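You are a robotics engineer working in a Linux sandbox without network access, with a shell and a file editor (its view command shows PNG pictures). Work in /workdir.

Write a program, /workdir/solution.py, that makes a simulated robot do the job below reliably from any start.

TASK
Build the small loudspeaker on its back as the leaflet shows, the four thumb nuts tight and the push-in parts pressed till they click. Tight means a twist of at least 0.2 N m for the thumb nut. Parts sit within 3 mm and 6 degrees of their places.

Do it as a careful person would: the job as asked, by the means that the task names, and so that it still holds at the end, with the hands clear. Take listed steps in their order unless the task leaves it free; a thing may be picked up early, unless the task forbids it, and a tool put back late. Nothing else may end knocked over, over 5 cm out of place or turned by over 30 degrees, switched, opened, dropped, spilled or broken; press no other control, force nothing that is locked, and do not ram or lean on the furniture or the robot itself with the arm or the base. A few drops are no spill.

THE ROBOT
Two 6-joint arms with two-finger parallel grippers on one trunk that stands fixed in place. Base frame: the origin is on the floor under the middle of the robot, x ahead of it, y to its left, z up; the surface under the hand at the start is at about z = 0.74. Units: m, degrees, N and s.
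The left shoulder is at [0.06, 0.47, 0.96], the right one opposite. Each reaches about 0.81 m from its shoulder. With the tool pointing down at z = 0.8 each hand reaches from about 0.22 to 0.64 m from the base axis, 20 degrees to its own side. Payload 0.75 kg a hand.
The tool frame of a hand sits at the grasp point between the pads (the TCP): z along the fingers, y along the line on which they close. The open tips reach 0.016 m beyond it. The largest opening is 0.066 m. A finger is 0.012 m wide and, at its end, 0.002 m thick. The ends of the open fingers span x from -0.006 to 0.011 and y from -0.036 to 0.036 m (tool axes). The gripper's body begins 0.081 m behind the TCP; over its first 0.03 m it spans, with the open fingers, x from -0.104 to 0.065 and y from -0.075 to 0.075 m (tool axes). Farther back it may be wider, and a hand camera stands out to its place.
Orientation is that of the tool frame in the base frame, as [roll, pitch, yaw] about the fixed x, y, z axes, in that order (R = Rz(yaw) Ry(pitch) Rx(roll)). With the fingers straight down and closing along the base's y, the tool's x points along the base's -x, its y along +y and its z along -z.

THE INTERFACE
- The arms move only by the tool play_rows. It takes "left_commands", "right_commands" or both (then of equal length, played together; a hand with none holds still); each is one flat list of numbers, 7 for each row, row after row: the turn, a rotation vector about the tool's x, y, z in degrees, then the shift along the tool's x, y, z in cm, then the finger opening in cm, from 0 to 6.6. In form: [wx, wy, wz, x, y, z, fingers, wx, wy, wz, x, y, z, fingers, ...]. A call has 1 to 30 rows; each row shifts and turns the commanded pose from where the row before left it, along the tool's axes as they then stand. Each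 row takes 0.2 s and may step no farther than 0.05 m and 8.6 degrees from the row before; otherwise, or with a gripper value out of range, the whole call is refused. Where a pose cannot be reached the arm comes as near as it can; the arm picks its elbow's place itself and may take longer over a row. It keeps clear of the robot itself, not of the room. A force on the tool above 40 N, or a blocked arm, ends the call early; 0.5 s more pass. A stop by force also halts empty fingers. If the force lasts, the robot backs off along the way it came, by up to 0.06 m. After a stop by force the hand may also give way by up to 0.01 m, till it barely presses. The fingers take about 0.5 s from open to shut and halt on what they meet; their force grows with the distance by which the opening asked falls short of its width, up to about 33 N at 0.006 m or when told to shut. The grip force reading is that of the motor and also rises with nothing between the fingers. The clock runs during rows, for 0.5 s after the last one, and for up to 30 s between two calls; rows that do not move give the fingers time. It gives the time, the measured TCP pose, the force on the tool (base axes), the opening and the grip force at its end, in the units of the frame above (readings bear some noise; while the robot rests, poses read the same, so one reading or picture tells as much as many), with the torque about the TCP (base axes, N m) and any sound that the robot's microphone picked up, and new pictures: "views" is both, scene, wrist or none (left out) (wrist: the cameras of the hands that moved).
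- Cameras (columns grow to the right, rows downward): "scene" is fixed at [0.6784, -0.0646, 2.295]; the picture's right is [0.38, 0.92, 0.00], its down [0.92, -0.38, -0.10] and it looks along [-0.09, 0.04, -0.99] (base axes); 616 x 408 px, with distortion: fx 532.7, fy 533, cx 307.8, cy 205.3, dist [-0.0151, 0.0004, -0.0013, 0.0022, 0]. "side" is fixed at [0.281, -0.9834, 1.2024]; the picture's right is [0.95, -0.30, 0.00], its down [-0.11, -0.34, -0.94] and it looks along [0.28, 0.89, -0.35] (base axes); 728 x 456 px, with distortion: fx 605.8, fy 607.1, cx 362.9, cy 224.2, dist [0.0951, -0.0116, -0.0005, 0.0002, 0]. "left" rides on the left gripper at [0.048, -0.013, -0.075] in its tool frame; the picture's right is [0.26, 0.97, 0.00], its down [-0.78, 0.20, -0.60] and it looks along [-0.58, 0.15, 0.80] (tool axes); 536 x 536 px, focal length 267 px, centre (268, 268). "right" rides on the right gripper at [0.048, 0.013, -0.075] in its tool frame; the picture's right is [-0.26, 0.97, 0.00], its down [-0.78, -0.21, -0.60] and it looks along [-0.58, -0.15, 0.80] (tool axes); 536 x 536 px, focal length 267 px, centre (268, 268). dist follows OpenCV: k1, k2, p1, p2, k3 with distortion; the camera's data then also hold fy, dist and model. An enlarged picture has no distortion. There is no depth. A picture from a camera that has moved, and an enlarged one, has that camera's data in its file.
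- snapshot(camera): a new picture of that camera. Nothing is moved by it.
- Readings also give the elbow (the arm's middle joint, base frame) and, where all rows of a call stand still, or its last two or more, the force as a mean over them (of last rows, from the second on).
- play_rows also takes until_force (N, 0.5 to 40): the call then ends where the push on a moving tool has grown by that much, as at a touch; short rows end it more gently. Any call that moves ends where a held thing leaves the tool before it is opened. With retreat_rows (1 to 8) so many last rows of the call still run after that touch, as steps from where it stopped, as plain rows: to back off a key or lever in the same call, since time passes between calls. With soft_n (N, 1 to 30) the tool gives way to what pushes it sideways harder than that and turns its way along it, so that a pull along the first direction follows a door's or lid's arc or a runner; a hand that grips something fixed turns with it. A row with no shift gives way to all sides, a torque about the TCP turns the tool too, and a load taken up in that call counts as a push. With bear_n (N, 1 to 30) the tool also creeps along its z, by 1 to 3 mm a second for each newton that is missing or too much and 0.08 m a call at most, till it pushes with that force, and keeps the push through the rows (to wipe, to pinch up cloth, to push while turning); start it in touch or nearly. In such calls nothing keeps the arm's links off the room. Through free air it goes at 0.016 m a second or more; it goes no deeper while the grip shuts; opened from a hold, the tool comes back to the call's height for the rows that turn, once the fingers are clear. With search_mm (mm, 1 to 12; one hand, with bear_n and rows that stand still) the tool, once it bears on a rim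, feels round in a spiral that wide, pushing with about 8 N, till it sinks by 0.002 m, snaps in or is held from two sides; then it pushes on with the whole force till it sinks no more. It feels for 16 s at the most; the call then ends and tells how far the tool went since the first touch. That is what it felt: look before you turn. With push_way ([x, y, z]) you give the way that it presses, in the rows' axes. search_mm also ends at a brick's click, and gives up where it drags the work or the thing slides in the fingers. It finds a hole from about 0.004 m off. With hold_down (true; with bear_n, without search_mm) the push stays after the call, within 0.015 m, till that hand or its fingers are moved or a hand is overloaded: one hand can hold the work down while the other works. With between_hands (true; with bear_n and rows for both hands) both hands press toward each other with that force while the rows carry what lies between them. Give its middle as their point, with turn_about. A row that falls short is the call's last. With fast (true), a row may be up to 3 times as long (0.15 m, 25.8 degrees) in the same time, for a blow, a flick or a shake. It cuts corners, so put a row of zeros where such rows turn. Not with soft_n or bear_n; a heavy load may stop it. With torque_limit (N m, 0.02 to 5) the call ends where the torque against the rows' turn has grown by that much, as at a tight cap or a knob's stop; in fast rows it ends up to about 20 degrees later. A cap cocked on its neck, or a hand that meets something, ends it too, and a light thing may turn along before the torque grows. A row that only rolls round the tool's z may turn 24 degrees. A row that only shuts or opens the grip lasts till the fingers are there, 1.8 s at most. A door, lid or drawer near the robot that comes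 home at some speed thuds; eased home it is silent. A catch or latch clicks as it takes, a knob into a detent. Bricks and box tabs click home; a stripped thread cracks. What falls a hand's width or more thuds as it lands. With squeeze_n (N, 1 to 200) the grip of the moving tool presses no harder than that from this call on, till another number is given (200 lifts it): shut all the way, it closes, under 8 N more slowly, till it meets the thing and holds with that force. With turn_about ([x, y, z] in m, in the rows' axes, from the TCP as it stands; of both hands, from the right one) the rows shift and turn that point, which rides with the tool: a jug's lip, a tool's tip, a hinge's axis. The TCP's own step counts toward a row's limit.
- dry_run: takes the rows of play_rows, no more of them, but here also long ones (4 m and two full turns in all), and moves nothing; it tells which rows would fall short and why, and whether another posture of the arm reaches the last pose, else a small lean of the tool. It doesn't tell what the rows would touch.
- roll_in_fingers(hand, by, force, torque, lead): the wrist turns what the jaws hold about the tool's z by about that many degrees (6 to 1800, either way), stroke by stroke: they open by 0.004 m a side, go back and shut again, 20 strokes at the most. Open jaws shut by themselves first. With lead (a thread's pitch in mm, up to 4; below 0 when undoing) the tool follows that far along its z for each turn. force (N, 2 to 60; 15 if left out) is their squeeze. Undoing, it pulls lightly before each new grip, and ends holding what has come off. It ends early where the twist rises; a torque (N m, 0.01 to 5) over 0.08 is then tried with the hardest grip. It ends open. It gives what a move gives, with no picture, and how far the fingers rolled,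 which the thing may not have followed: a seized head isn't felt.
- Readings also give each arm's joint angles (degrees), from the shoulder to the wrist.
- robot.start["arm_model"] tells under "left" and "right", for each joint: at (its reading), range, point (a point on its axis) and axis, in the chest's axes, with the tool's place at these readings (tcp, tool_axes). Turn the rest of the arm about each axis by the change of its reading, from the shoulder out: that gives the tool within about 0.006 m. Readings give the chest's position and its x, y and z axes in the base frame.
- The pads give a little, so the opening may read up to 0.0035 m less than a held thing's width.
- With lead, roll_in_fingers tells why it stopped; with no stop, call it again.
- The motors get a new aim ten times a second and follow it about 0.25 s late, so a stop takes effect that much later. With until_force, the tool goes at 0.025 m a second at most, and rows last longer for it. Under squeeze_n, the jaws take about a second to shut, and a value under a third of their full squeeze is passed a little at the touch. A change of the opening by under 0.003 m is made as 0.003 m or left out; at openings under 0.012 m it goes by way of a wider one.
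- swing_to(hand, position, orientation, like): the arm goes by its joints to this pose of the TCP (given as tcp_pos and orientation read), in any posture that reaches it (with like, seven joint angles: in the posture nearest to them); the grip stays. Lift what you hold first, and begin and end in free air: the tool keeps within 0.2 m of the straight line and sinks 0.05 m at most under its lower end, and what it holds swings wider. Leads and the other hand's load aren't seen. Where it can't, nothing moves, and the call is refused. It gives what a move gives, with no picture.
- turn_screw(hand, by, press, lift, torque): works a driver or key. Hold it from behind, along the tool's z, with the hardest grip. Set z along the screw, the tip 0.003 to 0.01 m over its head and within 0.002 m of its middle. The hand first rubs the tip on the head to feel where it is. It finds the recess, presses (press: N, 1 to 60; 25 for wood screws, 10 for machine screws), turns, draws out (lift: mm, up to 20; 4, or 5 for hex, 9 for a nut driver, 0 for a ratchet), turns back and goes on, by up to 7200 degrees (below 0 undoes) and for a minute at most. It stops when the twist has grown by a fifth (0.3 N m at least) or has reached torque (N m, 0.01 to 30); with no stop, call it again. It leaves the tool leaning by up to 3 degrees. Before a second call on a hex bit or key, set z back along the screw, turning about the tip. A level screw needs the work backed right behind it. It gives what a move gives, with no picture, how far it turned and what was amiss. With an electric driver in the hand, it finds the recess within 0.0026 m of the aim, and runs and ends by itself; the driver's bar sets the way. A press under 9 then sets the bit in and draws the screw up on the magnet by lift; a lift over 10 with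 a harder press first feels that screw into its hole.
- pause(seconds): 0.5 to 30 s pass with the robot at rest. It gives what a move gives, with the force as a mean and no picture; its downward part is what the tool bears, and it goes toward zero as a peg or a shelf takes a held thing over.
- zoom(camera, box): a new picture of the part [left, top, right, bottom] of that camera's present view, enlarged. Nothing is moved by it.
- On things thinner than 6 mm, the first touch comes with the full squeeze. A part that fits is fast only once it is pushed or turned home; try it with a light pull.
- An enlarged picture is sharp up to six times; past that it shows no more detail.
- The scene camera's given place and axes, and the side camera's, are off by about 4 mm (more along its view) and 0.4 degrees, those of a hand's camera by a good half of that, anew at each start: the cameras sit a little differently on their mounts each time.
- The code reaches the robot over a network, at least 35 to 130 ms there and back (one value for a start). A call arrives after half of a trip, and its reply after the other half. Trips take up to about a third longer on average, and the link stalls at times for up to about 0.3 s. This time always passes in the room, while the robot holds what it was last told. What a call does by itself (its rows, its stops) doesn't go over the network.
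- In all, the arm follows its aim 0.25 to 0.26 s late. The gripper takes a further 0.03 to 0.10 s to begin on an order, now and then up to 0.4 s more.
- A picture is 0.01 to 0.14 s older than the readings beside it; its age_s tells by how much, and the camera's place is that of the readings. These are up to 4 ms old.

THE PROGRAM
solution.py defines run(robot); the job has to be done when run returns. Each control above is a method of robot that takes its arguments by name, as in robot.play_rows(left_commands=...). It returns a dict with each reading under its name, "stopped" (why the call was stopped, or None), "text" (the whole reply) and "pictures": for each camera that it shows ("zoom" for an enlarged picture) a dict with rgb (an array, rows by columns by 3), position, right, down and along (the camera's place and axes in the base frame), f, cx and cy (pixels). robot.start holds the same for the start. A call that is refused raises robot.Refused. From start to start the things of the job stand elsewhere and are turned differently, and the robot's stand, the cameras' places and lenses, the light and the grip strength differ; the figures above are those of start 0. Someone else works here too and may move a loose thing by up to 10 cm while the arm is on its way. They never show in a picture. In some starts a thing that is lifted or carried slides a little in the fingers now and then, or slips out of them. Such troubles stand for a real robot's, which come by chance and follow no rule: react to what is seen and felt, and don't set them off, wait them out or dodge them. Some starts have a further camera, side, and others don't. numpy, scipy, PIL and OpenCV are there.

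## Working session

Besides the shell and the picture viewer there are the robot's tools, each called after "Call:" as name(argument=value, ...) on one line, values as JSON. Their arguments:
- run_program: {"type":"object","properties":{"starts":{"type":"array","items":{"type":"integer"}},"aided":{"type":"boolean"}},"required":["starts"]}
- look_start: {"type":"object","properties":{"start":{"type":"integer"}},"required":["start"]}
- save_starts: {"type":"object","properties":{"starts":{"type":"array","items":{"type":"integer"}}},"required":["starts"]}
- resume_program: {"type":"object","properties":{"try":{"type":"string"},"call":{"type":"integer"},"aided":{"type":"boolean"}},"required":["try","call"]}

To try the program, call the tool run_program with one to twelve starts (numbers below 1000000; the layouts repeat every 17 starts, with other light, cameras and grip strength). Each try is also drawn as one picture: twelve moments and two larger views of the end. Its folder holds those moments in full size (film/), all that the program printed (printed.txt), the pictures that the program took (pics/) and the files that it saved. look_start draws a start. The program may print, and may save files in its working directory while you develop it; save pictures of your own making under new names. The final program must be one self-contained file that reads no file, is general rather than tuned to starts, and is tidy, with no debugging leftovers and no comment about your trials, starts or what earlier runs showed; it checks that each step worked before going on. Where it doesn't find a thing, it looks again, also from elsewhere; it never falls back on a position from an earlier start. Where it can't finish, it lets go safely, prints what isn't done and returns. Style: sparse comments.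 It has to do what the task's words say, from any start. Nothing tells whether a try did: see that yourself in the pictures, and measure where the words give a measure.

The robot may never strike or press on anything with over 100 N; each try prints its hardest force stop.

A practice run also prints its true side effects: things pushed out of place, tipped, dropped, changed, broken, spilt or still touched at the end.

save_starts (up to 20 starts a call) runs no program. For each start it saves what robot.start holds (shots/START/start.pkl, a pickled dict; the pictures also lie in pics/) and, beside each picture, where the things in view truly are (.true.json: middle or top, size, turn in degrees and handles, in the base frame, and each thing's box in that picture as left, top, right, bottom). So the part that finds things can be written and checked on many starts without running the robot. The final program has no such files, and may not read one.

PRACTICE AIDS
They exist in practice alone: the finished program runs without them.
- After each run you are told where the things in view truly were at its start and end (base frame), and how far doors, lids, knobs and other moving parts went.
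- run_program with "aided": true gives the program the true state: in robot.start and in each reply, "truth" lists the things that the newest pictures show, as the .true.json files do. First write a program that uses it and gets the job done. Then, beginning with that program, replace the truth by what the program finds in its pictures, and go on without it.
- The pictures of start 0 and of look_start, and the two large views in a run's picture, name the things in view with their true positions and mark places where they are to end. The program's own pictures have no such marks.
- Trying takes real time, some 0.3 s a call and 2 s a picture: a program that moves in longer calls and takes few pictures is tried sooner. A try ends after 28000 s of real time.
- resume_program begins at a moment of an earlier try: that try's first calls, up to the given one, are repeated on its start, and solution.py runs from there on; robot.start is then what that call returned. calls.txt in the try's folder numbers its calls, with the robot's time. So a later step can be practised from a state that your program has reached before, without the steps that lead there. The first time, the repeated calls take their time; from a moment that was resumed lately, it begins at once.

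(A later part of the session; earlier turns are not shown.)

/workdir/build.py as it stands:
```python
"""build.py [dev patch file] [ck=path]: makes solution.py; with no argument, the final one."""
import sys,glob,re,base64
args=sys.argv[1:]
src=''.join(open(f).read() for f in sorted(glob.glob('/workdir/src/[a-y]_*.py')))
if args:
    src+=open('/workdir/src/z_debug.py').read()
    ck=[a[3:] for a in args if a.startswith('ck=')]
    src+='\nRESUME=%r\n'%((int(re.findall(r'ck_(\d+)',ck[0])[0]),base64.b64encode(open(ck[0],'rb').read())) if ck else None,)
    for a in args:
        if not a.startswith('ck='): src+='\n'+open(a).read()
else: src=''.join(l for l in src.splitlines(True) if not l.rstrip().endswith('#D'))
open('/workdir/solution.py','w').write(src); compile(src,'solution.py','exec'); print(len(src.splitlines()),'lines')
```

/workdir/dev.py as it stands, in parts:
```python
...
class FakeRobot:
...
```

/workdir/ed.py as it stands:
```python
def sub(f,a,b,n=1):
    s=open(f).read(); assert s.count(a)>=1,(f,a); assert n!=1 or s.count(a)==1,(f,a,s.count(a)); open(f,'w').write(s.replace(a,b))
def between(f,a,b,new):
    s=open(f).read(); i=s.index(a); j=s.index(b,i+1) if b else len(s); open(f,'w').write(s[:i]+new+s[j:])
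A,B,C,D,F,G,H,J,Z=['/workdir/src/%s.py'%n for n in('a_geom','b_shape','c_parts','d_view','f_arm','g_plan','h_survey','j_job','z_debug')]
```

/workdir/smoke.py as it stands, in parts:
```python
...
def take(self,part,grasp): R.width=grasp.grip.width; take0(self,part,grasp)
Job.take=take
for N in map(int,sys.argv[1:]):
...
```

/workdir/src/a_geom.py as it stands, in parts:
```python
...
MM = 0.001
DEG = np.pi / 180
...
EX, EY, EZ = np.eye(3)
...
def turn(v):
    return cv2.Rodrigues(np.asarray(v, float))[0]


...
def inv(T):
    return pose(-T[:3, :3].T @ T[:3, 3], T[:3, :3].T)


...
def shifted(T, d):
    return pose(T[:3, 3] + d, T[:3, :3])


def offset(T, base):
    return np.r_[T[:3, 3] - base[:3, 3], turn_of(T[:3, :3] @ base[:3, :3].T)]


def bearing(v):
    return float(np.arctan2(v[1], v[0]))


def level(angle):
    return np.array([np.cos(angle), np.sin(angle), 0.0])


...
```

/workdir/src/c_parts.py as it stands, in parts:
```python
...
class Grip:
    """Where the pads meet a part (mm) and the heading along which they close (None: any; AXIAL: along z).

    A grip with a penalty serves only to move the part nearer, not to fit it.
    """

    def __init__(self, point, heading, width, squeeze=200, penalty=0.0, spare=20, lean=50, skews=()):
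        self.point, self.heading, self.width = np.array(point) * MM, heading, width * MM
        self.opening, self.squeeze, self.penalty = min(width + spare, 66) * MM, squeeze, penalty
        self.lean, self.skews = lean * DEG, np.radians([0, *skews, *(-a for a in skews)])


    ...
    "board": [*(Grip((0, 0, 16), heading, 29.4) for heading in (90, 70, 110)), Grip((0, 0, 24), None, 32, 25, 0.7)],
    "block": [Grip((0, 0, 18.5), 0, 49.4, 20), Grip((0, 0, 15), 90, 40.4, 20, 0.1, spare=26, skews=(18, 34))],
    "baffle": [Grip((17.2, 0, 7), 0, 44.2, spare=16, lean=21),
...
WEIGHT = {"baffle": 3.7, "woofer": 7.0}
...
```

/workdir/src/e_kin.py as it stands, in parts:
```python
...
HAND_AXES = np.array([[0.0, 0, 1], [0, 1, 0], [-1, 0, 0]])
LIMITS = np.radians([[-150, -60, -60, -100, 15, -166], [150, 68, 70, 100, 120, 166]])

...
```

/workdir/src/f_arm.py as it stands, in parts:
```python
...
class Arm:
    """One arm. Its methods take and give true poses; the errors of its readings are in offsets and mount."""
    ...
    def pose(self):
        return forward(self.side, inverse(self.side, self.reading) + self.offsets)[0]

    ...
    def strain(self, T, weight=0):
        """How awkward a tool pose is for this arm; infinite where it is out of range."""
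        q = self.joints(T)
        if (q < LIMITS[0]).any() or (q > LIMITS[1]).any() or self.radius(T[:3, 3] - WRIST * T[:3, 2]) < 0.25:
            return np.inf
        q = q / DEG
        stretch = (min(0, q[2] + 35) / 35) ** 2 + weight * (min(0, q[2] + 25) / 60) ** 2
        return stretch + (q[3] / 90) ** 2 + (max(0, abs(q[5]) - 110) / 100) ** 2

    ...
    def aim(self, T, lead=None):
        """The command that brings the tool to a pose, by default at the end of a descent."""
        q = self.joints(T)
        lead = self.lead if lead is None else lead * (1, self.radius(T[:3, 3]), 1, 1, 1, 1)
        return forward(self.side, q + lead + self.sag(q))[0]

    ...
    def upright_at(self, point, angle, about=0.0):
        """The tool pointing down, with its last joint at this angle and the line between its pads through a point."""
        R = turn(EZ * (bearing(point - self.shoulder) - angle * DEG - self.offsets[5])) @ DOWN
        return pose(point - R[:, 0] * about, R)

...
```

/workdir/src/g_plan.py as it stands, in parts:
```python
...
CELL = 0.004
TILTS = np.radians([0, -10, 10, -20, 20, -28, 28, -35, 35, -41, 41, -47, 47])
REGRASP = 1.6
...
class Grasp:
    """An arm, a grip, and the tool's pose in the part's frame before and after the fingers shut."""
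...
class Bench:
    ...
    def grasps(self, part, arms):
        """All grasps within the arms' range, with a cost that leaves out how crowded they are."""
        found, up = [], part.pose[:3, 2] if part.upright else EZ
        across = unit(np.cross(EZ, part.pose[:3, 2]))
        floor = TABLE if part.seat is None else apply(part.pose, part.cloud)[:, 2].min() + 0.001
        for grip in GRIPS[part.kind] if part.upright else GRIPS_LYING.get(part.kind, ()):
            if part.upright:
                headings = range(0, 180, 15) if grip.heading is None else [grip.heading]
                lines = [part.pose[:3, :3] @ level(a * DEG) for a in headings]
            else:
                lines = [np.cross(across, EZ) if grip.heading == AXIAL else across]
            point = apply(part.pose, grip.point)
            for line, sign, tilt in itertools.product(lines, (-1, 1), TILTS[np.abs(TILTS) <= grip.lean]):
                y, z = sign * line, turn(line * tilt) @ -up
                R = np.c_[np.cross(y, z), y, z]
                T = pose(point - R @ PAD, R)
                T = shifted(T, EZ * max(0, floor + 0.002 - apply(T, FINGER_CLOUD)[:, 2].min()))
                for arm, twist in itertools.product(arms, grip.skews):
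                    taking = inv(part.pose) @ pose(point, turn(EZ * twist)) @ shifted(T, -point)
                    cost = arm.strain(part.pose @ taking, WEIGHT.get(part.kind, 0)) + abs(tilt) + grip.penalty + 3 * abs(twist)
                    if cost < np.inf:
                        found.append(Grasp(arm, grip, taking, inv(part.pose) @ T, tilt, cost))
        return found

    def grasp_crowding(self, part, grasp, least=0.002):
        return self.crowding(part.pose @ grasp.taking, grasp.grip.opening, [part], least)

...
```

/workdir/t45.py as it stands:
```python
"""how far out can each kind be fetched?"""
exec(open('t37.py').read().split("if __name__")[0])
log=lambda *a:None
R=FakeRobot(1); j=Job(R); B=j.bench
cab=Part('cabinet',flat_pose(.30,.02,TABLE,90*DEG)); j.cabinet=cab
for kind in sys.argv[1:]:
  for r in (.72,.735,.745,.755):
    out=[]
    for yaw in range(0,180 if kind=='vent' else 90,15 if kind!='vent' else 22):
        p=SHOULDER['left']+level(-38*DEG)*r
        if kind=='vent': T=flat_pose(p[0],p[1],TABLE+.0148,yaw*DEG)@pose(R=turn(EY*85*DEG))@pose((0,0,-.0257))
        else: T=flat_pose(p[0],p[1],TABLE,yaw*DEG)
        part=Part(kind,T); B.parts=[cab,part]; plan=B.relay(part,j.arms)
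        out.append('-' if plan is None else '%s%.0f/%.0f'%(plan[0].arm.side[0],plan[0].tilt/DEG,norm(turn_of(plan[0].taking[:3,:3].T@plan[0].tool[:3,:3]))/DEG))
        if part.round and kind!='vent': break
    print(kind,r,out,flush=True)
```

```bash
cd /workdir && cat > /tmp/e1.py <<'EOF'
from ed import *
E='src/e_kin.py'
sub(E,"[[-150, -60, -60, -100, 15, -166], [150, 68, 70, 100, 120, 166]]","[[-150, -60, -60, -100, 10, -166], [150, 69.4, 70, 100, 120, 166]]")
sub(F,"""        return stretch + (q[3] / 90) ** 2""","""        return stretch + max(0, q[1] - 67.5) + max(0, 16 - q[4]) / 6 + (q[3] / 90) ** 2""")
sub(G,"-47, 47])","-47, 47, -52, 52])")
sub(G,"""                for arm, twist in itertools.product(arms, grip.skews):
                    taking = inv(part.pose) @ pose(point, turn(EZ * twist)) @ shifted(T, -point)
                    cost = arm.strain(part.pose @ taking, WEIGHT.get(part.kind, 0)) + abs(tilt) + grip.penalty + 3 * abs(twist)
                    if cost < np.inf:
                        found.append(Grasp(arm, grip, taking, inv(part.pose) @ T, tilt, cost))
""","""                for arm, twist in itertools.product(arms, grip.skews):
                    for short in (0, grip.short) if abs(tilt) > 40 * DEG else (0,):
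                        tool = shifted(T, -short * level(bearing(z)))
                        taking = pose(point, turn(EZ * twist)) @ shifted(tool, -point)
                        cost = arm.strain(taking, WEIGHT.get(part.kind, 0)) + abs(tilt) + grip.penalty + 3 * abs(twist)
                        if cost < np.inf:
                            found.append(Grasp(arm, grip, inv(part.pose) @ taking, inv(part.pose) @ tool, tilt,
                                               cost + 2.5 * (short > 0)))
""")
sub(C,"""spare=20, lean=50, skews=()):""","""spare=20, lean=53, skews=(), short=4):""")
sub(C,"""        self.lean, self.skews = lean * DEG, np.radians([0, *skews, *(-a for a in skews)])""","""        self.lean, self.skews, self.short = lean * DEG, np.radians([0, *skews, *(-a for a in skews)]), short * MM""")
sub(C,"""    A grip with a penalty serves only to move the part nearer, not to fit it.
""","""    A grip with a penalty serves only to move the part nearer, not to fit it. At full stretch the fingers may
    lean (degrees), come in askew (degrees) and stop short of the point (mm).
""")
sub(C,"""[Grip((0, 0, 18.5), 0, 49.4, 20), Grip((0, 0, 15), 90, 40.4, 20, 0.1, spare=26, skews=(18, 34))],""",
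"""[Grip((0, 0, 18.5), 0, 49.4, 20, skews=(14,), short=10),
              Grip((0, 0, 15), 90, 40.4, 20, 0.1, spare=26, skews=(18, 34), short=12)],""")
EOF
python3 /tmp/e1.py && python3 build.py x0.py && sed -i 's/(.72,.735,.745,.755)/(.70,.72,.73,.74,.75)/' t45.py && (timeout 550 python3 t45.py block nut knob & timeout 550 python3 t45.py tweeter board vent woofer; wait)
```

```text
2071 lines
tweeter 0.7 ['l-41/0']
tweeter 0.72 ['l-47/0']
tweeter 0.73 ['l-47/0']
tweeter 0.74 ['l-52/0']
tweeter 0.75 ['-']
block 0.7 ['l-41/18', 'l-41/14', 'l-41/0', 'l-41/0', 'l-41/0', 'l-41/0']
board 0.7 ['l-41/0', 'l-41/0', 'l-41/0', 'l-41/0', 'l41/0', 'l41/0']
block 0.72 ['l-47/34', 'l-52/14', 'l-47/14', 'l-47/0', 'l-47/0', 'l-47/14']
board 0.72 ['l-47/0', 'l-47/0', 'l-47/0', 'l-47/0', 'l47/0', 'l47/0']
board 0.73 ['l-52/0', 'l-52/0', 'l-52/0', 'l-52/0', 'l-52/0', 'l52/0']
board 0.74 ['l-52/0', 'l-52/0', 'l-52/0', 'l-52/0', 'l52/0', 'l52/0']
board 0.75 ['-', '-', '-', '-', '-', '-']
vent 0.7 ['l-41/22', 'l-47/0', 'l-41/0', 'l-41/0', 'l41/36', 'l35/0', 'l35/0', 'l35/0', 'l41/0']
block 0.73 ['l-47/34', 'l-47/34', 'l-52/14', 'l-52/0', 'l-52/0', 'l-52/14']
vent 0.72 ['l-47/36', 'l-52/36', 'l-47/0', 'l-47/0', 'l47/36', 'l52/0', 'l41/0', 'l41/0', 'l47/22']
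vent 0.73 ['l-47/36', '-', 'l-52/0', 'l-52/0', 'l52/36', 'l52/22', 'l41/0', 'l41/0', 'l47/36']
block 0.74 ['l-47/34', '-', 'l-52/14', 'l-52/0', 'l-52/0', 'l-52/14']
block 0.75 ['-', '-', '-', '-', '-', '-']
nut 0.7 ['l-41/0']
vent 0.74 ['l-52/36', '-', '-', '-', '-', 'l52/36', 'l47/0', 'l47/0', 'l52/36']
vent 0.75 ['-', '-', '-', '-', '-', '-', 'l52/0', 'l52/0', '-']
woofer 0.7 ['l-47/0']
woofer 0.72 ['l-47/0']
nut 0.72 ['l-47/0']
woofer 0.73 ['l-52/0']
woofer 0.74 ['l-52/0']
woofer 0.75 ['l-52/0']
nut 0.73 ['l-47/0']
nut 0.74 ['-']
nut 0.75 ['-']
knob 0.7 ['l-41/0']
knob 0.72 ['l-47/0']
knob 0.73 ['l-47/0']
knob 0.74 ['-']
knob 0.75 ['-']
```

```bash
cd /workdir && (timeout 550 python3 smoke.py 1 12 & timeout 550 python3 smoke.py 9 15; wait)
```

```text
Not done (the nut does not go onto its stud): nut, nut, nut, nut, tweeter, woofer, vent, vent, knob
troubles 6 cpu 10
1 time 736 calls 538 pics 142
250 TROUBLE the nut does not go onto its stud ['Traceback (most recent call last):', '  File "<string>", line 570, in persist', '  File "<string>", line 552, in install']
306 TROUBLE the nut does not go onto its stud ['Traceback (most recent call last):', '  File "<string>", line 570, in persist', '  File "<string>", line 552, in install']
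362 TROUBLE the nut does not go onto its stud ['Traceback (most recent call last):', '  File "<string>", line 570, in persist', '  File "<string>", line 552, in install']
Not done (the nut does not go onto its stud): nut, nut, nut, nut, tweeter, woofer, vent, vent, knob
troubles 6 cpu 7
12 time 672 calls 479 pics 127
718 TROUBLE the nut does not go onto its stud ['Traceback (most recent call last):', '  File "<string>", line 570, in persist', '  File "<string>", line 552, in install']
776 TROUBLE the nut does not go onto its stud ['Traceback (most recent call last):', '  File "<string>", line 570, in persist', '  File "<string>", line 552, in install']
834 TROUBLE the nut does not go onto its stud ['Traceback (most recent call last):', '  File "<string>", line 570, in persist', '  File "<string>", line 552, in install']
Not done (the nut does not go onto its stud): nut, nut, nut, nut, tweeter, woofer, vent, vent, knob
troubles 6 cpu 7
9 time 706 calls 479 pics 130
191 TROUBLE the nut does not go onto its stud ['Traceback (most recent call last):', '  File "<string>", line 570, in persist', '  File "<string>", line 552, in install']
247 TROUBLE the nut does not go onto its stud ['Traceback (most recent call last):', '  File "<string>", line 570, in persist', '  File "<string>", line 552, in install']
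303 TROUBLE the nut does not go onto its stud ['Traceback (most recent call last):', '  File "<string>", line 570, in persist', '  File "<string>", line 552, in install']
Not done (the nut does not go onto its stud): nut, nut, nut, nut, tweeter, woofer, vent, vent, knob
troubles 6 cpu 11
15 time 757 calls 536 pics 139
716 TROUBLE the nut does not go onto its stud ['Traceback (most recent call last):', '  File "<string>", line 570, in persist', '  File "<string>", line 552, in install']
774 TROUBLE the nut does not go onto its stud ['Traceback (most recent call last):', '  File "<string>", line 570, in persist', '  File "<string>", line 552, in install']
832 TROUBLE the nut does not go onto its stud ['Traceback (most recent call last):', '  File "<string>", line 570, in persist', '  File "<string>", line 552, in install']
```

```bash
cd /workdir && grep -n "MISS nut" /tmp/smoke/log.txt | head -6; python3 - <<'EOF'
exec(open('/workdir/dev.py').read())
R=FakeRobot(1); log=lambda *a:None; log_call=log
a=Arm(R,'left',[])
T=a.upright_at(np.array([.3,.05,.845]),0)
print(offset(a.aim(T,a.ROLLING),T)*1000)
EOF
```

```text
321:678 MISS nut [-0.0 -0.0 40.0] [0.0 0.0 0.0]
326:680 MISS nut [0.0 0.0 0.0] [-0.0 -0.0 -0.0]
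333:684 MISS nut [2.1 -3.6 10.9] [-1.2 -0.1 51.7]
341:688 MISS nut [-0.0 -0.0 40.0] [0.0 0.0 0.0]
346:690 MISS nut [0.0 -0.0 0.0] [-0.0 -0.0 -0.0]
353:694 MISS nut [2.1 -3.6 10.9] [-1.2 -0.1 51.7]
[  2.16  -3.78  11.58 -22.16 -12.66   0.  ]
```

```bash
cd /workdir && sed -i 's/^Job.take=take$/Job.take=take; Arm.ROLLING=Arm.ROLLING*0/' smoke.py && (timeout 550 python3 smoke.py 1 12 & timeout 550 python3 smoke.py 9 15; wait)
```

```text
troubles 0 cpu 16
1 time 894 calls 536 pics 114

troubles 0 cpu 14
12 time 857 calls 510 pics 108

troubles 0 cpu 22
9 time 911 calls 538 pics 114

troubles 0 cpu 16
15 time 890 calls 538 pics 114
```

Call:
run_program(starts=[86,94,102,104,105,106,107,108,109,110,114,117], aided=true)

```text
start 86: the program ran to its end; ended at 1089 s after 666 calls; force stops 0; side effects: none; picture: runs/034_start86/film.png
truly, at the start (base frame, m): speaker cabinet middle [0.416, -0.154, 0.785], turned -174.0 degrees; damping block middle [0.647, -0.074, 0.752], turned -49.0 degrees; damping block middle [0.563, 0.009, 0.752], turned -76.0 degrees; speaker baffle middle [0.765, -0.413, 0.763], turned 154.0 degrees; crossover board middle [0.662, 0.113, 0.752], turned 125.0 degrees; thumb nut middle [0.59, -0.542, 0.747], turned 21.0 degrees; thumb nut middle [0.437, -0.358, 0.747], turned -43.0 degrees; thumb nut middle [0.399, -0.308, 0.747], turned 98.0 degrees; thumb nut middle [0.314, -0.357, 0.747], turned 64.0 degrees; woofer middle [0.362, 0.126, 0.775], turned -42.0 degrees; tweeter middle [0.526, 0.15, 0.756], turned -110.0 degrees; bass vent middle [0.505, 0.489, 0.755], turned -136.0 degrees; bass vent middle [0.5, 0.239, 0.755], turned 34.0 degrees; level knob middle [0.403, 0.015, 0.749], turned 5.0 degrees
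truly, at the end (base frame, m): speaker cabinet middle [0.3, 0.016, 0.785], turned 92.0 degrees; damping block middle [0.278, -0.036, 0.762], turned 93.0 degrees; speaker baffle middle [0.3, 0.015, 0.824], turned 92.0 degrees; crossover board middle [0.297, 0.088, 0.769], turned 92.0 degrees; thumb nut middle [0.24, -0.1, 0.831], turned -50.0 degrees; thumb nut middle [0.368, -0.095, 0.831], turned -139.0 degrees; thumb nut middle [0.231, 0.127, 0.831], turned 39.0 degrees; thumb nut middle [0.359, 0.132, 0.831], turned 140.0 degrees; woofer middle [0.302, -0.035, 0.815], turned 39.0 degrees; tweeter middle [0.297, 0.073, 0.818], turned 103.0 degrees; bass vent middle [0.248, 0.043, 0.808], turned -157.0 degrees; bass vent middle [0.348, 0.047, 0.808], turned -124.0 degrees; level knob middle [0.295, 0.123, 0.836], turned -48.0 degrees
troubles 2 cpu 77

start 94: the program ran to its end; ended at 1157 s after 636 calls; force stops 0; side effects: none; picture: runs/034_start94/film.png
truly, at the start (base frame, m): speaker cabinet middle [0.399, -0.079, 0.785], turned 85.0 degrees; damping block middle [0.394, 0.107, 0.752], turned -69.0 degrees; damping block middle [0.519, 0.455, 0.752], turned 46.0 degrees; speaker baffle middle [0.695, -0.46, 0.765], turned 69.0 degrees; crossover board middle [0.571, 0.258, 0.752], turned -22.0 degrees; thumb nut middle [0.555, -0.074, 0.747], turned 54.0 degrees; thumb nut middle [0.513, -0.283, 0.747], turned 57.0 degrees; thumb nut middle [0.357, -0.319, 0.747], turned 135.0 degrees; thumb nut middle [0.382, -0.488, 0.747], turned 175.0 degrees; woofer middle [0.606, 0.043, 0.775], turned -156.0 degrees; tweeter middle [0.64, 0.46, 0.756], turned 1.0 degrees; bass vent middle [0.734, 0.394, 0.755], turned 175.0 degrees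; bass vent middle [0.313, 0.211, 0.755], turned 2.0 degrees; level knob middle [0.614, -0.103, 0.749], turned 90.0 degrees; baffle rest middle [0.683, -0.379, 0.747], turned -94.0 degrees
truly, at the end (base frame, m): speaker cabinet middle [0.299, 0.025, 0.785], turned 90.0 degrees; damping block middle [0.322, -0.025, 0.762], turned -90.0 degrees; speaker baffle middle [0.299, 0.024, 0.824], turned 90.0 degrees; crossover board middle [0.299, 0.097, 0.769], turned 90.0 degrees; thumb nut middle [0.235, 0.139, 0.831], turned -84.0 degrees; thumb nut middle [0.363, -0.09, 0.831], turned -31.0 degrees; thumb nut middle [0.235, -0.089, 0.831], turned 29.0 degrees; thumb nut middle [0.363, 0.138, 0.831], turned -166.0 degrees; woofer middle [0.299, -0.026, 0.815], turned 99.0 degrees; tweeter middle [0.3, 0.082, 0.818], turned 151.0 degrees; bass vent middle [0.249, 0.054, 0.808], turned -9.0 degrees; bass vent middle [0.349, 0.054, 0.808], turned -113.0 degrees; level knob middle [0.3, 0.132, 0.836], turned -30.0 degrees
troubles 1 cpu 95

start 102: the program ran to its end; ended at 1122 s after 677 calls; force stops 0; side effects: none; picture: runs/034_start102/film.png
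truly, at the start (base frame, m): speaker cabinet middle [0.601, -0.062, 0.785], turned 175.0 degrees; damping block middle [0.555, 0.399, 0.752], turned 102.0 degrees; damping block middle [0.694, 0.346, 0.752], turned -21.0 degrees; speaker baffle middle [0.671, -0.322, 0.756], turned -149.0 degrees; crossover board middle [0.714, 0.238, 0.752], turned 103.0 degrees; thumb nut middle [0.48, -0.25, 0.747], turned -178.0 degrees; thumb nut middle [0.404, -0.08, 0.747], turned 170.0 degrees; thumb nut middle [0.475, -0.394, 0.747], turned -180.0 degrees; thumb nut middle [0.372, -0.026, 0.747], turned -150.0 degrees; woofer middle [0.488, 0.252, 0.775], turned -1.0 degrees; tweeter middle [0.514, 0.142, 0.756], turned 87.0 degrees; bass vent middle [0.603, 0.153, 0.755], turned -173.0 degrees; bass vent middle [0.38, 0.346, 0.755], turned -105.0 degrees; level knob middle [0.41, -0.268, 0.749], turned 12.0 degrees
truly, at the end (base frame, m): speaker cabinet middle [0.288, 0.049, 0.785], turned -91.0 degrees; damping block middle [0.266, 0.099, 0.762], turned 90.0 degrees; damping block middle [0.314, 0.098, 0.762], turned -91.0 degrees; speaker baffle middle [0.288, 0.048, 0.824], turned -91.0 degrees; crossover board middle [0.287, -0.023, 0.769], turned -91.0 degrees; thumb nut middle [0.222, -0.063, 0.831], turned -54.0 degrees; thumb nut middle [0.227, 0.165, 0.831], turned -93.0 degrees; thumb nut middle [0.35, -0.066, 0.831], turned -62.0 degrees; thumb nut middle [0.355, 0.162, 0.831], turned -25.0 degrees; woofer middle [0.289, 0.098, 0.815], turned -80.0 degrees; tweeter middle [0.287, -0.01, 0.818], turned -89.0 degrees; bass vent middle [0.337, 0.017, 0.808], turned -84.0 degrees; bass vent middle [0.237, 0.019, 0.808], turned -7.0 degrees; level knob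 middle [0.286, -0.06, 0.836], turned 86.0 degrees
troubles 1 cpu 80

start 104: the program ran to its end; ended at 1091 s after 660 calls; force stops 1, the hardest at 40 N; side effects: none; picture: runs/034_start104/film.png
truly, at the start (base frame, m): speaker cabinet middle [0.553, 0.13, 0.785], turned -89.0 degrees; damping block middle [0.643, 0.482, 0.752], turned 80.0 degrees; damping block middle [0.552, 0.481, 0.752], turned -90.0 degrees; speaker baffle middle [0.685, -0.295, 0.765], turned 152.0 degrees; crossover board middle [0.762, 0.532, 0.752], turned 159.0 degrees; thumb nut middle [0.405, 0.064, 0.747], turned 64.0 degrees; thumb nut middle [0.407, -0.102, 0.747], turned 131.0 degrees; thumb nut middle [0.515, -0.053, 0.747], turned -22.0 degrees; thumb nut middle [0.372, -0.218, 0.747], turned -135.0 degrees; woofer middle [0.635, 0.373, 0.775], turned 174.0 degrees; tweeter middle [0.521, 0.338, 0.756], turned 14.0 degrees; bass vent middle [0.47, 0.493, 0.755], turned 139.0 degrees; bass vent middle [0.427, 0.368, 0.755], turned 5.0 degrees; level knob middle [0.685, 0.154, 0.749], turned 3.0 degrees
truly, at the end (base frame, m): speaker cabinet middle [0.301, 0.056, 0.785], turned -89.0 degrees; damping block middle [0.324, 0.108, 0.762], turned -89.0 degrees; damping block middle [0.276, 0.107, 0.762], turned -88.0 degrees; speaker baffle middle [0.302, 0.056, 0.824], turned -89.0 degrees; crossover board middle [0.302, -0.016, 0.769], turned -89.0 degrees; thumb nut middle [0.234, 0.169, 0.831], turned -173.0 degrees; thumb nut middle [0.362, 0.172, 0.831], turned -89.0 degrees; thumb nut middle [0.367, -0.056, 0.831], turned 117.0 degrees; thumb nut middle [0.239, -0.059, 0.831], turned 52.0 degrees; woofer middle [0.301, 0.106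, 0.815], turned -35.0 degrees; tweeter middle [0.303, -0.002, 0.818], turned -154.0 degrees; bass vent middle [0.252, 0.024, 0.808], turned -31.0 degrees; bass vent middle [0.352, 0.027, 0.808], turned 99.0 degrees; level knob middle [0.304, -0.052, 0.836], turned 176.0 degrees
troubles 1 cpu 76

start 105: the program ran to its end; ended at 1336 s after 775 calls; force stops 0; side effects: none; picture: runs/034_start105/film.png
truly, at the start (base frame, m): speaker cabinet middle [0.443, 0.127, 0.785], turned -177.0 degrees; damping block middle [0.487, 0.468, 0.752], turned -151.0 degrees; damping block middle [0.585, 0.517, 0.752], turned -174.0 degrees; speaker baffle middle [0.569, -0.345, 0.759], turned 41.0 degrees; crossover board middle [0.477, 0.32, 0.752], turned -50.0 degrees; thumb nut middle [0.528, -0.056, 0.747], turned 76.0 degrees; thumb nut middle [0.327, -0.007, 0.747], turned -90.0 degrees; thumb nut middle [0.432, -0.035, 0.747], turned -172.0 degrees; thumb nut middle [0.52, -0.15, 0.747], turned 167.0 degrees; woofer middle [0.335, 0.403, 0.775], turned 75.0 degrees; tweeter middle [0.612, 0.432, 0.756], turned 19.0 degrees; bass vent middle [0.705, 0.545, 0.755], turned -81.0 degrees; bass vent middle [0.774, 0.46, 0.755], turned 138.0 degrees; level knob middle [0.345, -0.133, 0.749], turned 71.0 degrees; baffle rest middle [0.693, -0.16, 0.747], turned -78.0 degrees
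truly, at the end (base frame, m): speaker cabinet middle [0.305, 0.046, 0.785], turned -91.0 degrees; damping block middle [0.282, 0.098, 0.762], turned -93.0 degrees; damping block middle [0.33, 0.095, 0.762], turned 89.0 degrees; speaker baffle middle [0.305, 0.045, 0.824], turned -91.0 degrees; thumb nut middle [0.371, 0.159, 0.831], turned -170.0 degrees; thumb nut middle [0.243, 0.161, 0.831], turned 35.0 degrees; thumb nut middle [0.366, -0.069, 0.831], turned -64.0 degrees; thumb nut middle [0.238, -0.067, 0.831], turned -59.0 degrees; woofer middle [0.306, 0.095, 0.815], turned -103.0 degrees; tweeter middle [0.304, -0.013, 0.818], turned 5.0 degrees; bass vent middle [0.255, 0.016, 0.808], turned -145.0 degrees; bass vent middle [0.774, 0.46, 0.755], turned 138.0 degrees; level knob middle [0.345, -0.133, 0.749], turned 71.0 degrees
Not done (no loose vent is to be seen): vent, knob
troubles 7 cpu 281

start 106: the program ran to its end; ended at 1084 s after 642 calls; force stops 0; side effects: none; picture: runs/034_start106/film.png
truly, at the start (base frame, m): speaker cabinet middle [0.565, -0.08, 0.785], turned -87.0 degrees; damping block middle [0.463, 0.235, 0.752], turned 83.0 degrees; damping block middle [0.619, 0.351, 0.752], turned -48.0 degrees; speaker baffle middle [0.609, -0.576, 0.752], turned 146.0 degrees; crossover board middle [0.494, 0.147, 0.752], turned -154.0 degrees; thumb nut middle [0.46, -0.264, 0.747], turned -83.0 degrees; thumb nut middle [0.38, -0.186, 0.747], turned 78.0 degrees; thumb nut middle [0.581, -0.259, 0.747], turned 27.0 degrees; thumb nut middle [0.47, -0.327, 0.747], turned 32.0 degrees; woofer middle [0.466, 0.479, 0.775], turned 28.0 degrees; tweeter middle [0.748, 0.288, 0.756], turned 0.0 degrees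; bass vent middle [0.356, 0.032, 0.755], turned 175.0 degrees; bass vent middle [0.338, 0.172, 0.755], turned 40.0 degrees; level knob middle [0.44, -0.023, 0.749], turned 58.0 degrees
truly, at the end (base frame, m): speaker cabinet middle [0.309, 0.002, 0.785], turned -96.0 degrees; damping block middle [0.291, 0.055, 0.762], turned 84.0 degrees; damping block middle [0.339, 0.05, 0.762], turned 84.0 degrees; speaker baffle middle [0.31, 0.002, 0.824], turned -96.0 degrees; crossover board middle [0.301, -0.069, 0.769], turned -97.0 degrees; thumb nut middle [0.36, -0.118, 0.831], turned 35.0 degrees; thumb nut middle [0.258, 0.123, 0.831], turned 164.0 degrees; thumb nut middle [0.385, 0.108, 0.831], turned 9.0 degrees; thumb nut middle [0.233, -0.104, 0.831], turned 143.0 degrees; woofer middle [0.315, 0.051, 0.815], turned -173.0 degrees; tweeter middle [0.303, -0.056, 0.818], turned -159.0 degrees; bass vent middle [0.356, -0.034, 0.808], turned -13.0 degrees; bass vent middle [0.257, -0.023, 0.808], turned 171.0 degrees; level knob middle [0.298, -0.106, 0.836], turned 149.0 degrees
troubles 1 cpu 74

start 107: the program ran to its end; ended at 1262 s after 723 calls; force stops 2, the hardest at 40 N; side effects: none; picture: runs/034_start107/film.png
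truly, at the start (base frame, m): speaker cabinet middle [0.559, 0.089, 0.785], turned -3.0 degrees; damping block middle [0.61, 0.443, 0.752], turned 150.0 degrees; damping block middle [0.436, 0.443, 0.752], turned 100.0 degrees; speaker baffle middle [0.638, -0.397, 0.763], turned -7.0 degrees; crossover board middle [0.557, 0.237, 0.752], turned -38.0 degrees; thumb nut middle [0.336, 0.078, 0.747], turned 91.0 degrees; thumb nut middle [0.314, -0.307, 0.747], turned -79.0 degrees; thumb nut middle [0.287, -0.074, 0.747], turned 151.0 degrees; thumb nut middle [0.332, -0.232, 0.747], turned -95.0 degrees; woofer middle [0.416, 0.27, 0.775], turned 36.0 degrees; tweeter middle [0.529, 0.518, 0.756], turned -62.0 degrees; bass vent middle [0.632, 0.324, 0.755], turned -13.0 degrees; bass vent middle [0.361, 0.152, 0.755], turned 73.0 degrees; level knob middle [0.526, -0.212, 0.749], turned -49.0 degrees; baffle rest middle [0.688, -0.277, 0.747], turned -97.0 degrees
truly, at the end (base frame, m): speaker cabinet middle [0.323, 0.011, 0.785], turned -84.0 degrees; damping block middle [0.343, 0.063, 0.762], turned -84.0 degrees; damping block middle [0.295, 0.057, 0.762], turned 96.0 degrees; speaker baffle middle [0.324, 0.012, 0.824], turned -84.0 degrees; thumb nut middle [0.248, 0.118, 0.831], turned -158.0 degrees; thumb nut middle [0.271, -0.109, 0.831], turned 43.0 degrees; thumb nut middle [0.375, 0.131, 0.831], turned 66.0 degrees; thumb nut middle [0.398, -0.096, 0.831], turned 44.0 degrees; woofer middle [0.319, 0.061, 0.815], turned -77.0 degrees; tweeter middle [0.33, -0.046, 0.818], turned -100.0 degrees; bass vent middle [0.377, -0.013, 0.808], turned 74.0 degrees; bass vent middle [0.277, -0.023, 0.808], turned 71.0 degrees; level knob middle [0.335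, -0.096, 0.836], turned -89.0 degrees
troubles 3 cpu 116

start 108: the program ran to its end; ended at 778 s after 457 calls; force stops 3, the hardest at 48 N; side effects: none; picture: runs/034_start108/film.png
truly, at the start (base frame, m): speaker cabinet middle [0.5, -0.014, 0.785], turned -2.0 degrees; damping block middle [0.397, 0.242, 0.752], turned 48.0 degrees; damping block middle [0.345, 0.473, 0.752], turned 117.0 degrees; speaker baffle middle [0.706, -0.427, 0.762], turned -43.0 degrees; crossover board middle [0.287, 0.114, 0.752], turned 8.0 degrees; thumb nut middle [0.492, -0.178, 0.747], turned 50.0 degrees; thumb nut middle [0.312, -0.208, 0.747], turned -142.0 degrees; thumb nut middle [0.645, -0.157, 0.747], turned -9.0 degrees; thumb nut middle [0.637, -0.357, 0.747], turned 93.0 degrees; woofer middle [0.518, 0.187, 0.775], turned -79.0 degrees; tweeter middle [0.621, 0.497, 0.756], turned -84.0 degrees; bass vent middle [0.611, 0.326, 0.755], turned 65.0 degrees; bass vent middle [0.544, 0.434, 0.755], turned -125.0 degrees; level knob middle [0.559, -0.178, 0.749], turned 74.0 degrees
truly, at the end (base frame, m): speaker cabinet middle [0.321, 0.01, 0.785], turned -103.0 degrees; damping block middle [0.308, 0.064, 0.762], turned 77.0 degrees; damping block middle [0.354, 0.055, 0.762], turned -103.0 degrees; speaker baffle middle [0.32, 0.01, 0.824], turned -103.0 degrees; crossover board middle [0.305, -0.06, 0.769], turned -103.0 degrees; thumb nut middle [0.358, -0.115, 0.836], turned -176.0 degrees; thumb nut middle [0.284, 0.135, 0.831], turned -21.0 degrees; thumb nut middle [0.645, -0.157, 0.747], turned -9.0 degrees; thumb nut middle [0.631, -0.352, 0.747], turned 96.0 degrees; woofer middle [0.518, 0.187, 0.775],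 turned -79.0 degrees; tweeter middle [0.621, 0.497, 0.756], turned -84.0 degrees; bass vent middle [0.611, 0.326, 0.755], turned 65.0 degrees; bass vent middle [0.544, 0.434, 0.755], turned -125.0 degrees; level knob middle [0.559, -0.178, 0.749], turned 74.0 degrees
Not done (the fingers did not close on the nut): nut, nut, nut, tweeter, woofer, vent, vent, knob
troubles 9 cpu 241

start 109: the program ran to its end; ended at 1117 s after 643 calls; force stops 0; side effects: monitor baffle is still touched; picture: runs/034_start109/film.png
truly, at the start (base frame, m): speaker cabinet middle [0.55, 0.016, 0.785], turned 169.0 degrees; damping block middle [0.596, 0.488, 0.752], turned 62.0 degrees; damping block middle [0.383, 0.215, 0.752], turned -12.0 degrees; speaker baffle middle [0.518, -0.472, 0.766], turned -17.0 degrees; crossover board middle [0.642, 0.186, 0.752], turned -132.0 degrees; thumb nut middle [0.517, -0.2, 0.747], turned -91.0 degrees; thumb nut middle [0.322, -0.081, 0.747], turned -80.0 degrees; thumb nut middle [0.428, -0.156, 0.747], turned 35.0 degrees; woofer middle [0.412, 0.402, 0.775], turned -21.0 degrees; tweeter middle [0.569, 0.298, 0.756], turned 84.0 degrees; bass vent middle [0.665, 0.355, 0.755], turned 165.0 degrees; bass vent middle [0.347, 0.146, 0.755], turned -174.0 degrees; level knob middle [0.648, -0.137, 0.749], turned -5.0 degrees
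truly, at the end (base frame, m): speaker cabinet middle [0.278, 0.009, 0.785], turned -101.0 degrees; damping block middle [0.312, 0.054, 0.762], turned -101.0 degrees; damping block middle [0.264, 0.063, 0.762], turned 80.0 degrees; speaker baffle middle [0.277, 0.008, 0.824], turned -101.0 degrees; thumb nut middle [0.193, -0.091, 0.831], turned 35.0 degrees; thumb nut middle [0.236, 0.133, 0.831], turned 34.0 degrees; thumb nut middle [0.362, 0.108, 0.831], turned -172.0 degrees; thumb nut middle [0.319, -0.115, 0.831], turned -145.0 degrees; woofer middle [0.286, 0.057, 0.815], turned -17.0 degrees; tweeter middle [0.266, -0.049, 0.818], turned -106.0 degrees; bass vent middle [0.32, -0.031, 0.808], turned 102.0 degrees; bass vent middle [0.222, -0.012, 0.808], turned 162.0 degrees; level knob middle [0.257, -0.098, 0.836], turned -149.0 degrees
troubles 1 cpu 86

start 110: the program ran to its end; ended at 1137 s after 697 calls; force stops 0; side effects: none; picture: runs/034_start110/film.png
truly, at the start (base frame, m): speaker cabinet middle [0.562, 0.142, 0.785], turned 2.0 degrees; damping block middle [0.33, 0.182, 0.752], turned -14.0 degrees; damping block middle [0.621, 0.627, 0.752], turned -65.0 degrees; speaker baffle middle [0.587, -0.273, 0.765], turned 163.0 degrees; crossover board middle [0.623, 0.461, 0.752], turned 143.0 degrees; thumb nut middle [0.372, -0.16, 0.747], turned 96.0 degrees; thumb nut middle [0.463, -0.088, 0.747], turned 171.0 degrees; thumb nut middle [0.414, -0.033, 0.747], turned -180.0 degrees; woofer middle [0.372, 0.373, 0.775], turned 86.0 degrees; tweeter middle [0.488, 0.513, 0.756], turned -29.0 degrees; bass vent middle [0.655, 0.375, 0.755], turned 11.0 degrees; bass vent middle [0.521, 0.331, 0.755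], turned 80.0 degrees; level knob middle [0.58, -0.031, 0.749], turned -36.0 degrees
truly, at the end (base frame, m): speaker cabinet middle [0.301, 0.006, 0.785], turned -98.0 degrees; damping block middle [0.284, 0.058, 0.762], turned -97.0 degrees; damping block middle [0.331, 0.052, 0.762], turned 83.0 degrees; speaker baffle middle [0.301, 0.006, 0.824], turned -98.0 degrees; crossover board middle [0.291, -0.065, 0.769], turned -98.0 degrees; thumb nut middle [0.222, -0.098, 0.831], turned 167.0 degrees; thumb nut middle [0.38, 0.111, 0.831], turned -7.0 degrees; thumb nut middle [0.349, -0.115, 0.831], turned -117.0 degrees; thumb nut middle [0.253, 0.128, 0.831], turned -56.0 degrees; woofer middle [0.308, 0.055, 0.815], turned 92.0 degrees; tweeter middle [0.293, -0.052, 0.818], turned -24.0 degrees; bass vent middle [0.346, -0.031, 0.808], turned 103.0 degrees; bass vent middle [0.247, -0.017, 0.808], turned -167.0 degrees; level knob middle [0.286, -0.101, 0.836], turned -74.0 degrees
troubles 2 cpu 139

start 114: the program ran to its end; ended at 979 s after 581 calls; force stops 0; side effects: none; picture: runs/034_start114/film.png
truly, at the start (base frame, m): speaker cabinet middle [0.433, -0.01, 0.785], turned -132.0 degrees; damping block middle [0.58, 0.466, 0.752], turned 89.0 degrees; damping block middle [0.305, 0.299, 0.752], turned 117.0 degrees; speaker baffle middle [0.597, -0.458, 0.765], turned 32.0 degrees; crossover board middle [0.611, 0.347, 0.752], turned -170.0 degrees; thumb nut middle [0.321, -0.197, 0.747], turned 97.0 degrees; thumb nut middle [0.568, -0.211, 0.747], turned 59.0 degrees; thumb nut middle [0.647, -0.16, 0.747], turned 79.0 degrees; thumb nut middle [0.526, -0.465, 0.747], turned 157.0 degrees; woofer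 middle [0.606, 0.219, 0.775], turned 90.0 degrees; tweeter middle [0.468, 0.315, 0.756], turned -9.0 degrees; bass vent middle [0.642, 0.049, 0.755], turned -58.0 degrees; bass vent middle [0.415, 0.398, 0.755], turned -129.0 degrees; level knob middle [0.643, -0.061, 0.749], turned -147.0 degrees; baffle rest middle [0.663, -0.345, 0.747], turned -90.0 degrees
truly, at the end (base frame, m): speaker cabinet middle [0.302, 0.046, 0.785], turned -90.0 degrees; damping block middle [0.279, 0.096, 0.762], turned 91.0 degrees; damping block middle [0.328, 0.095, 0.762], turned -90.0 degrees; speaker baffle middle [0.303, 0.046, 0.824], turned -90.0 degrees; crossover board middle [0.302, -0.026, 0.769], turned -90.0 degrees; thumb nut middle [0.239, 0.16, 0.831], turned -143.0 degrees; thumb nut middle [0.367, 0.159, 0.831], turned -126.0 degrees; thumb nut middle [0.238, -0.068, 0.831], turned -152.0 degrees; thumb nut middle [0.366, -0.069, 0.831], turned -65.0 degrees; woofer middle [0.303, 0.096, 0.815], turned -76.0 degrees; tweeter middle [0.302, -0.012, 0.818], turned -22.0 degrees; bass vent middle [0.352, 0.015, 0.808], turned -30.0 degrees; bass vent middle [0.252, 0.016, 0.808], turned 50.0 degrees; level knob middle [0.302, -0.062, 0.836], turned -85.0 degrees
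troubles 0 cpu 59

start 117: the program ran to its end; ended at 1420 s after 863 calls; force stops 1, the hardest at 40 N; side effects: none; picture: runs/034_start117/film.png
truly, at the start (base frame, m): speaker cabinet middle [0.524, -0.092, 0.785], turned -11.0 degrees; damping block middle [0.346, 0.25, 0.752], turned 64.0 degrees; damping block middle [0.646, 0.228, 0.752], turned -88.0 degrees; speaker baffle middle [0.762, -0.404, 0.761], turned 28.0 degrees; crossover board middle [0.484, 0.333, 0.752], turned -70.0 degrees; thumb nut middle [0.513, -0.368, 0.747], turned 12.0 degrees; thumb nut middle [0.449, -0.35, 0.747], turned -96.0 degrees; thumb nut middle [0.4, -0.276, 0.747], turned 86.0 degrees; thumb nut middle [0.488, -0.418, 0.747], turned 52.0 degrees; woofer middle [0.357, 0.125, 0.775], turned -174.0 degrees; tweeter middle [0.543, 0.077, 0.756], turned 97.0 degrees; bass vent middle [0.608, 0.461, 0.755], turned -113.0 degrees; bass vent middle [0.729, 0.44, 0.755], turned 106.0 degrees; level knob middle [0.562, -0.362, 0.749], turned 7.0 degrees
truly, at the end (base frame, m): speaker cabinet middle [0.272, 0.028, 0.785], turned -98.0 degrees; damping block middle [0.254, 0.081, 0.762], turned 82.0 degrees; damping block middle [0.302, 0.073, 0.762], turned -97.0 degrees; speaker baffle middle [0.272, 0.027, 0.824], turned -98.0 degrees; crossover board middle [0.263, -0.043, 0.769], turned -97.0 degrees; thumb nut middle [0.351, 0.133, 0.831], turned 112.0 degrees; thumb nut middle [0.321, -0.093, 0.831], turned 17.0 degrees; thumb nut middle [0.224, 0.15, 0.831], turned 167.0 degrees; thumb nut middle [0.194, -0.076, 0.831], turned 132.0 degrees; woofer middle [0.278, 0.077, 0.815], turned -17.0 degrees; tweeter middle [0.264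, -0.03, 0.818], turned 88.0 degrees; bass vent middle [0.218, 0.004, 0.808], turned 136.0 degrees; bass vent middle [0.317, -0.009, 0.808], turned 15.0 degrees; level knob middle [0.258, -0.08, 0.836], turned 45.0 degrees
troubles 6 cpu 122
```

```bash
cd /workdir && cat tr.sh lg.sh && W=130 ./tr.sh 034; grep -H AXIS runs/034*/log.txt
```

```text
#!/bin/bash
# tr.sh runprefix: the steps and troubles of each start
for d in runs/$1*; do echo "== $d"; grep -h "TROUBLE\|SLID\|NOT SEEN\|NO CLICK\|SEARCHED\|TOP PRESS\|AGAIN\|REFUSED\|SWING ST\|AT SEAT" $d/log.txt | sed "s/\['.*line [0-9]*, in \([a-z_]*\).*line [0-9]*, in \([a-z_]*\).*/(\1 \2)/; s/TROUBLE/!!/; s/  */ /g" | cut -c1-${W:-110} | tr '\n' ';'; echo; done
#!/bin/bash
# lg.sh run start from to [grep -v pattern]
awk -v a=$3 -v b=$4 '$1+0>=a && $1+0<=b' runs/$1_start$2/log.txt | grep -v "${5:-offsets}" | sed 's/the commanded pose is now the measured one/CMD=MEAS/; s/(the readings are from after the stop)//' | cut -c1-${W:-170}
== runs/034_start102
49 SLID [0.2 0.9 3.8] [3.3 -0.6 -0.1];190 SLID [1.7 0.1 -2.3] [0.7 -2.5 0.4];266 SLID [3.0 0.7 1.8] [-0.0 -1.1 -0.0];293 SLID [-1.9 1.4 1.6] [2.5 2.5 0.0];435 SLID [-2.3 -1.9 1.8] [-3.8 3.5 0.1];504 TOP PRESSED -1.859;514 !! the woofer slipped out of the fingers (send hear);
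== runs/034_start104
111 REFUSED [ 7. 46. -44. -10. 42. -168.] [-43. 43. -32. 33. 100. 58.] [0.758 0.536 0.978] [0.482 0.226 0.925];409 !! the nut slipped out of the fingers (swing hear);
== runs/034_start105
42 !! the nut is not where it was (relay take);62 SLID [2.1 -0.1 2.6] [0.2 -3.7 0.0];133 SLID [0.8 0.3 -7.1] [-0.4 -2.2 -0.1];446 TOP PRESSED -1.929;485 AT SEAT vent 0.338 [-3.3 5.0 -4.3] [3.2 3.2 -0.0];542 AT SEAT vent 0.278 [-3.7 4.3 -3.3] [2.0 3.0 -0.1];577 !! no loose vent is to be seen (locate search);591 AT SEAT vent 0.304 [-4.0 4.3 -3.9] [2.3 3.5 -0.1];616 !! no loose vent is to be seen (locate search);630 AT SEAT vent 0.304 [-3.9 4.3 -3.8] [2.3 3.3 -0.0];655 !! no loose vent is to be seen (locate search);669 AT SEAT vent 0.304 [-3.9 4.3 -3.8] [2.2 3.4 -0.1];694 !! no loose vent is to be seen (locate search);708 AT SEAT vent 0.278 [-3.7 4.0 -3.0] [1.4 2.9 -0.1];733 !! no loose vent is to be seen (locate search);747 AT SEAT vent 0.304 [-4.0 4.1 -3.5] [1.9 3.3 -0.0];772 !! no loose vent is to be seen (locate search);
== runs/034_start106
228 REFUSED [ 41. 40. -15. -11. 102. -15.] [ 43. 58. -47. 40. 61. 111.] [ 0.378 -0.242 0.87 ] [0.461 0.054 0.856];258 SLID [0.6 -0.5 2.5] [-2.5 -3.8 -0.1];304 !! the fingers lost the nut (install tighten);316 AT SEAT nut 0.921 [-0.5 -0.2 4.1] [-1.9 -0.1 0.0];501 SLID [0.8 0.5 2.1] [1.6 -1.9 -0.0];523 TOP PRESSED -1.456;
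== runs/034_start107
181 SWING STOPPED;183 SLID [-0.5 -0.8 -3.3] [-7.4 8.8 -1.2];192 AGAIN;208 AGAIN;218 AGAIN;221 SLID [-0.4 -0.1 5.1] [0.5 -3.3 -0.2];230 AGAIN;231 !! the baffle does not go down into its place (install lay_in);233 REFUSED [ 65. 32. -24. -2. 65. -114.] [ 1. 59. -51. 16. 86. 97.] [0.302 0.042 0.955] [ 0.631 -0.403 0.831];275 SWING STOPPED;294 !! the nut is not where it was (fetch take);371 !! the fingers lost the nut (install tighten);383 AT SEAT nut 0.9 [-1.2 0.1 5.0] [-0.4 1.0 -0.0];651 TOP PRESSED -0.921;
== runs/034_start108
72 !! the board is not where it was (fetch take);181 !! the baffle slipped out of the fingers (swing hear);235 !! the nut slipped out of the fingers (send hear);285 SLID [-2.1 1.8 2.2] [2.9 4.7 0.2];329 !! the fingers lost the nut (install tighten);361 AGAIN;369 !! the right arm was stopped (descend play);394 !! the fingers did not close on the nut (fetch take);414 !! the fingers did not close on the nut (fetch take);434 !! the fingers did not close on the nut (fetch take);454 !! the fingers did not close on the nut (fetch take);
== runs/034_start109
128 SLID [2.0 0.2 -1.7] [1.1 -2.8 0.6];178 AGAIN;279 SLID [0.7 1.9 5.4] [2.6 -2.7 -0.2];285 !! the fingers lost the nut (install tighten);297 AT SEAT nut 0.949 [0.3 -0.2 6.3] [-3.0 0.9 -0.0];502 REFUSED [-16. 24. 29. -39. 59. -33.] [-30. 33. 7. -28. 93. 156.] [0.326 0.28 0.806] [0.292 0.23 0.859];
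== runs/034_start110
283 !! the fingers lost the nut (install tighten);296 AT SEAT nut 0.971 [-0.6 0.1 6.3] [-0.7 1.9 0.0];335 AT SEAT nut 0.228 [-1.9 6.7 -0.6] [-2.4 0.3 -0.0];428 AT SEAT nut 0.186 [-5.7 -5.6 5.9] [0.3 -2.1 -0.0];531 TOP PRESSED -1.082;579 !! the vent is not where it was (fetch take);622 REFUSED [-14. 31. -5. 28. 32. 130.] [-40. 58. -44. -53. 65. 85.] [0.642 0.375 0.898] [ 0.447 -0.051 0.874];
== runs/034_start114
172 SLID [-0.2 1.0 -3.4] [1.5 0.0 -0.0];402 TOP PRESSED 0.478;496 REFUSED [-31. 58. -43. -27. 36. 46.] [-23. 43. -14. -43. 73. -65.] [0.634 0.058 0.847] [0.469 0.16 0.845];534 TOP PRESSED -1.119;549 REFUSED [ 37. 52. -38. -14. 24. 13.] [ 19. 51. -29. 40. 90. -122.] [ 0.647 -0.049 0.905] [ 0.484 -0.189 0.85 ];
== runs/034_start117
85 !! the board is not where it was (fetch take);106 !! the board slipped out of the fingers (swing hear);169 SLID [0.4 0.2 -7.2] [0.0 -0.2 0.1];255 AGAIN;282 REFUSED [ 35. 43. -19. -8. 100. -8.] [ 47. 57. -42. 34. 43. 125.] [ 0.413 -0.26 0.852] [0.469 0.084 0.846];354 !! the fingers lost the nut (install tighten);368 AT SEAT nut 1.0 [1.6 0.4 3.4] [-4.2 -1.6 0.0];404 SWING STOPPED;497 !! row 24 steps farther than a row can; nothing moved (call _answer);510 AT SEAT nut 0.964 [0.8 0.7 1.8] [-0.6 -0.1 -0.0];593 REFUSED [72. 24. 10. -1. 53. 41.] [72. 23. 10. -1. 53. 40.] [ 0.195 -0.057 0.845] [ 0.195 -0.054 0.852];594 !! the nut does not come tight (install tighten);607 AT SEAT nut 0.944 [0.8 0.5 0.0] [-1.3 -0.6 0.0];715 !! the left arm was stopped (descend play);
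== runs/034_start86
137 REFUSED [ 48. 55. -47. -28. 46. 54.] [ 21. 40. -11. 49. 70. -110.] [0.573 0.007 0.898] [ 0.48 -0.161 0.866];173 SLID [1.4 1.0 1.2] [-1.7 1.7 -0.3];211 SLID [-1.7 -0.1 -2.3] [-2.5 -4.0 1.8];230 SLID [-0.1 0.1 -7.2] [0.2 0.1 0.2];392 REFUSED [ 34. 19. 16. -12. 91. -17.] [ 42. 56. -49. 42. 63. 115.] [ 0.318 -0.345 0.895] [0.464 0.06 0.902];479 TOP PRESSED 1.775;488 !! the woofer slipped out of the fingers (send hear);540 SLID [-1.4 2.4 -14.3] [-5.7 9.2 3.1];552 !! the vent is not where it was (fetch take);
== runs/034_start94
125 !! the block does not sit in its place (install check_seated);136 AT SEAT block 0.907 [-2.0 -2.4 3.8] [-3.2 1.1 -0.1];169 REFUSED [ 7. 50. -43. -16. 59. -146.] [ 1. 30. -1. 15. 62. 75.] [ 0.711 -0.435 0.901] [ 0.521 -0.414 0.85 ];279 SLID [1.3 -1.0 4.9] [-2.8 -3.8 -0.1];449 REFUSED [-36. 31. -12. -27. 14. 34.] [ -48. 41. -23. 46. 86. -112.] [0.578 0.066 0.977] [0.499 0.2 0.919];
runs/034_start102/log.txt:0 AXIS 1.5
runs/034_start104/log.txt:0 AXIS 0.0
runs/034_start105/log.txt:0 AXIS 0.0
runs/034_start106/log.txt:0 AXIS 1.5
runs/034_start107/log.txt:0 AXIS 1.5
runs/034_start108/log.txt:0 AXIS 1.5
runs/034_start109/log.txt:0 AXIS 0.0
runs/034_start110/log.txt:0 AXIS 0.0
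runs/034_start114/log.txt:0 AXIS 1.5
runs/034_start117/log.txt:0 AXIS 0.0
runs/034_start86/log.txt:0 AXIS 0.0
runs/034_start94/log.txt:0 AXIS 1.5
```

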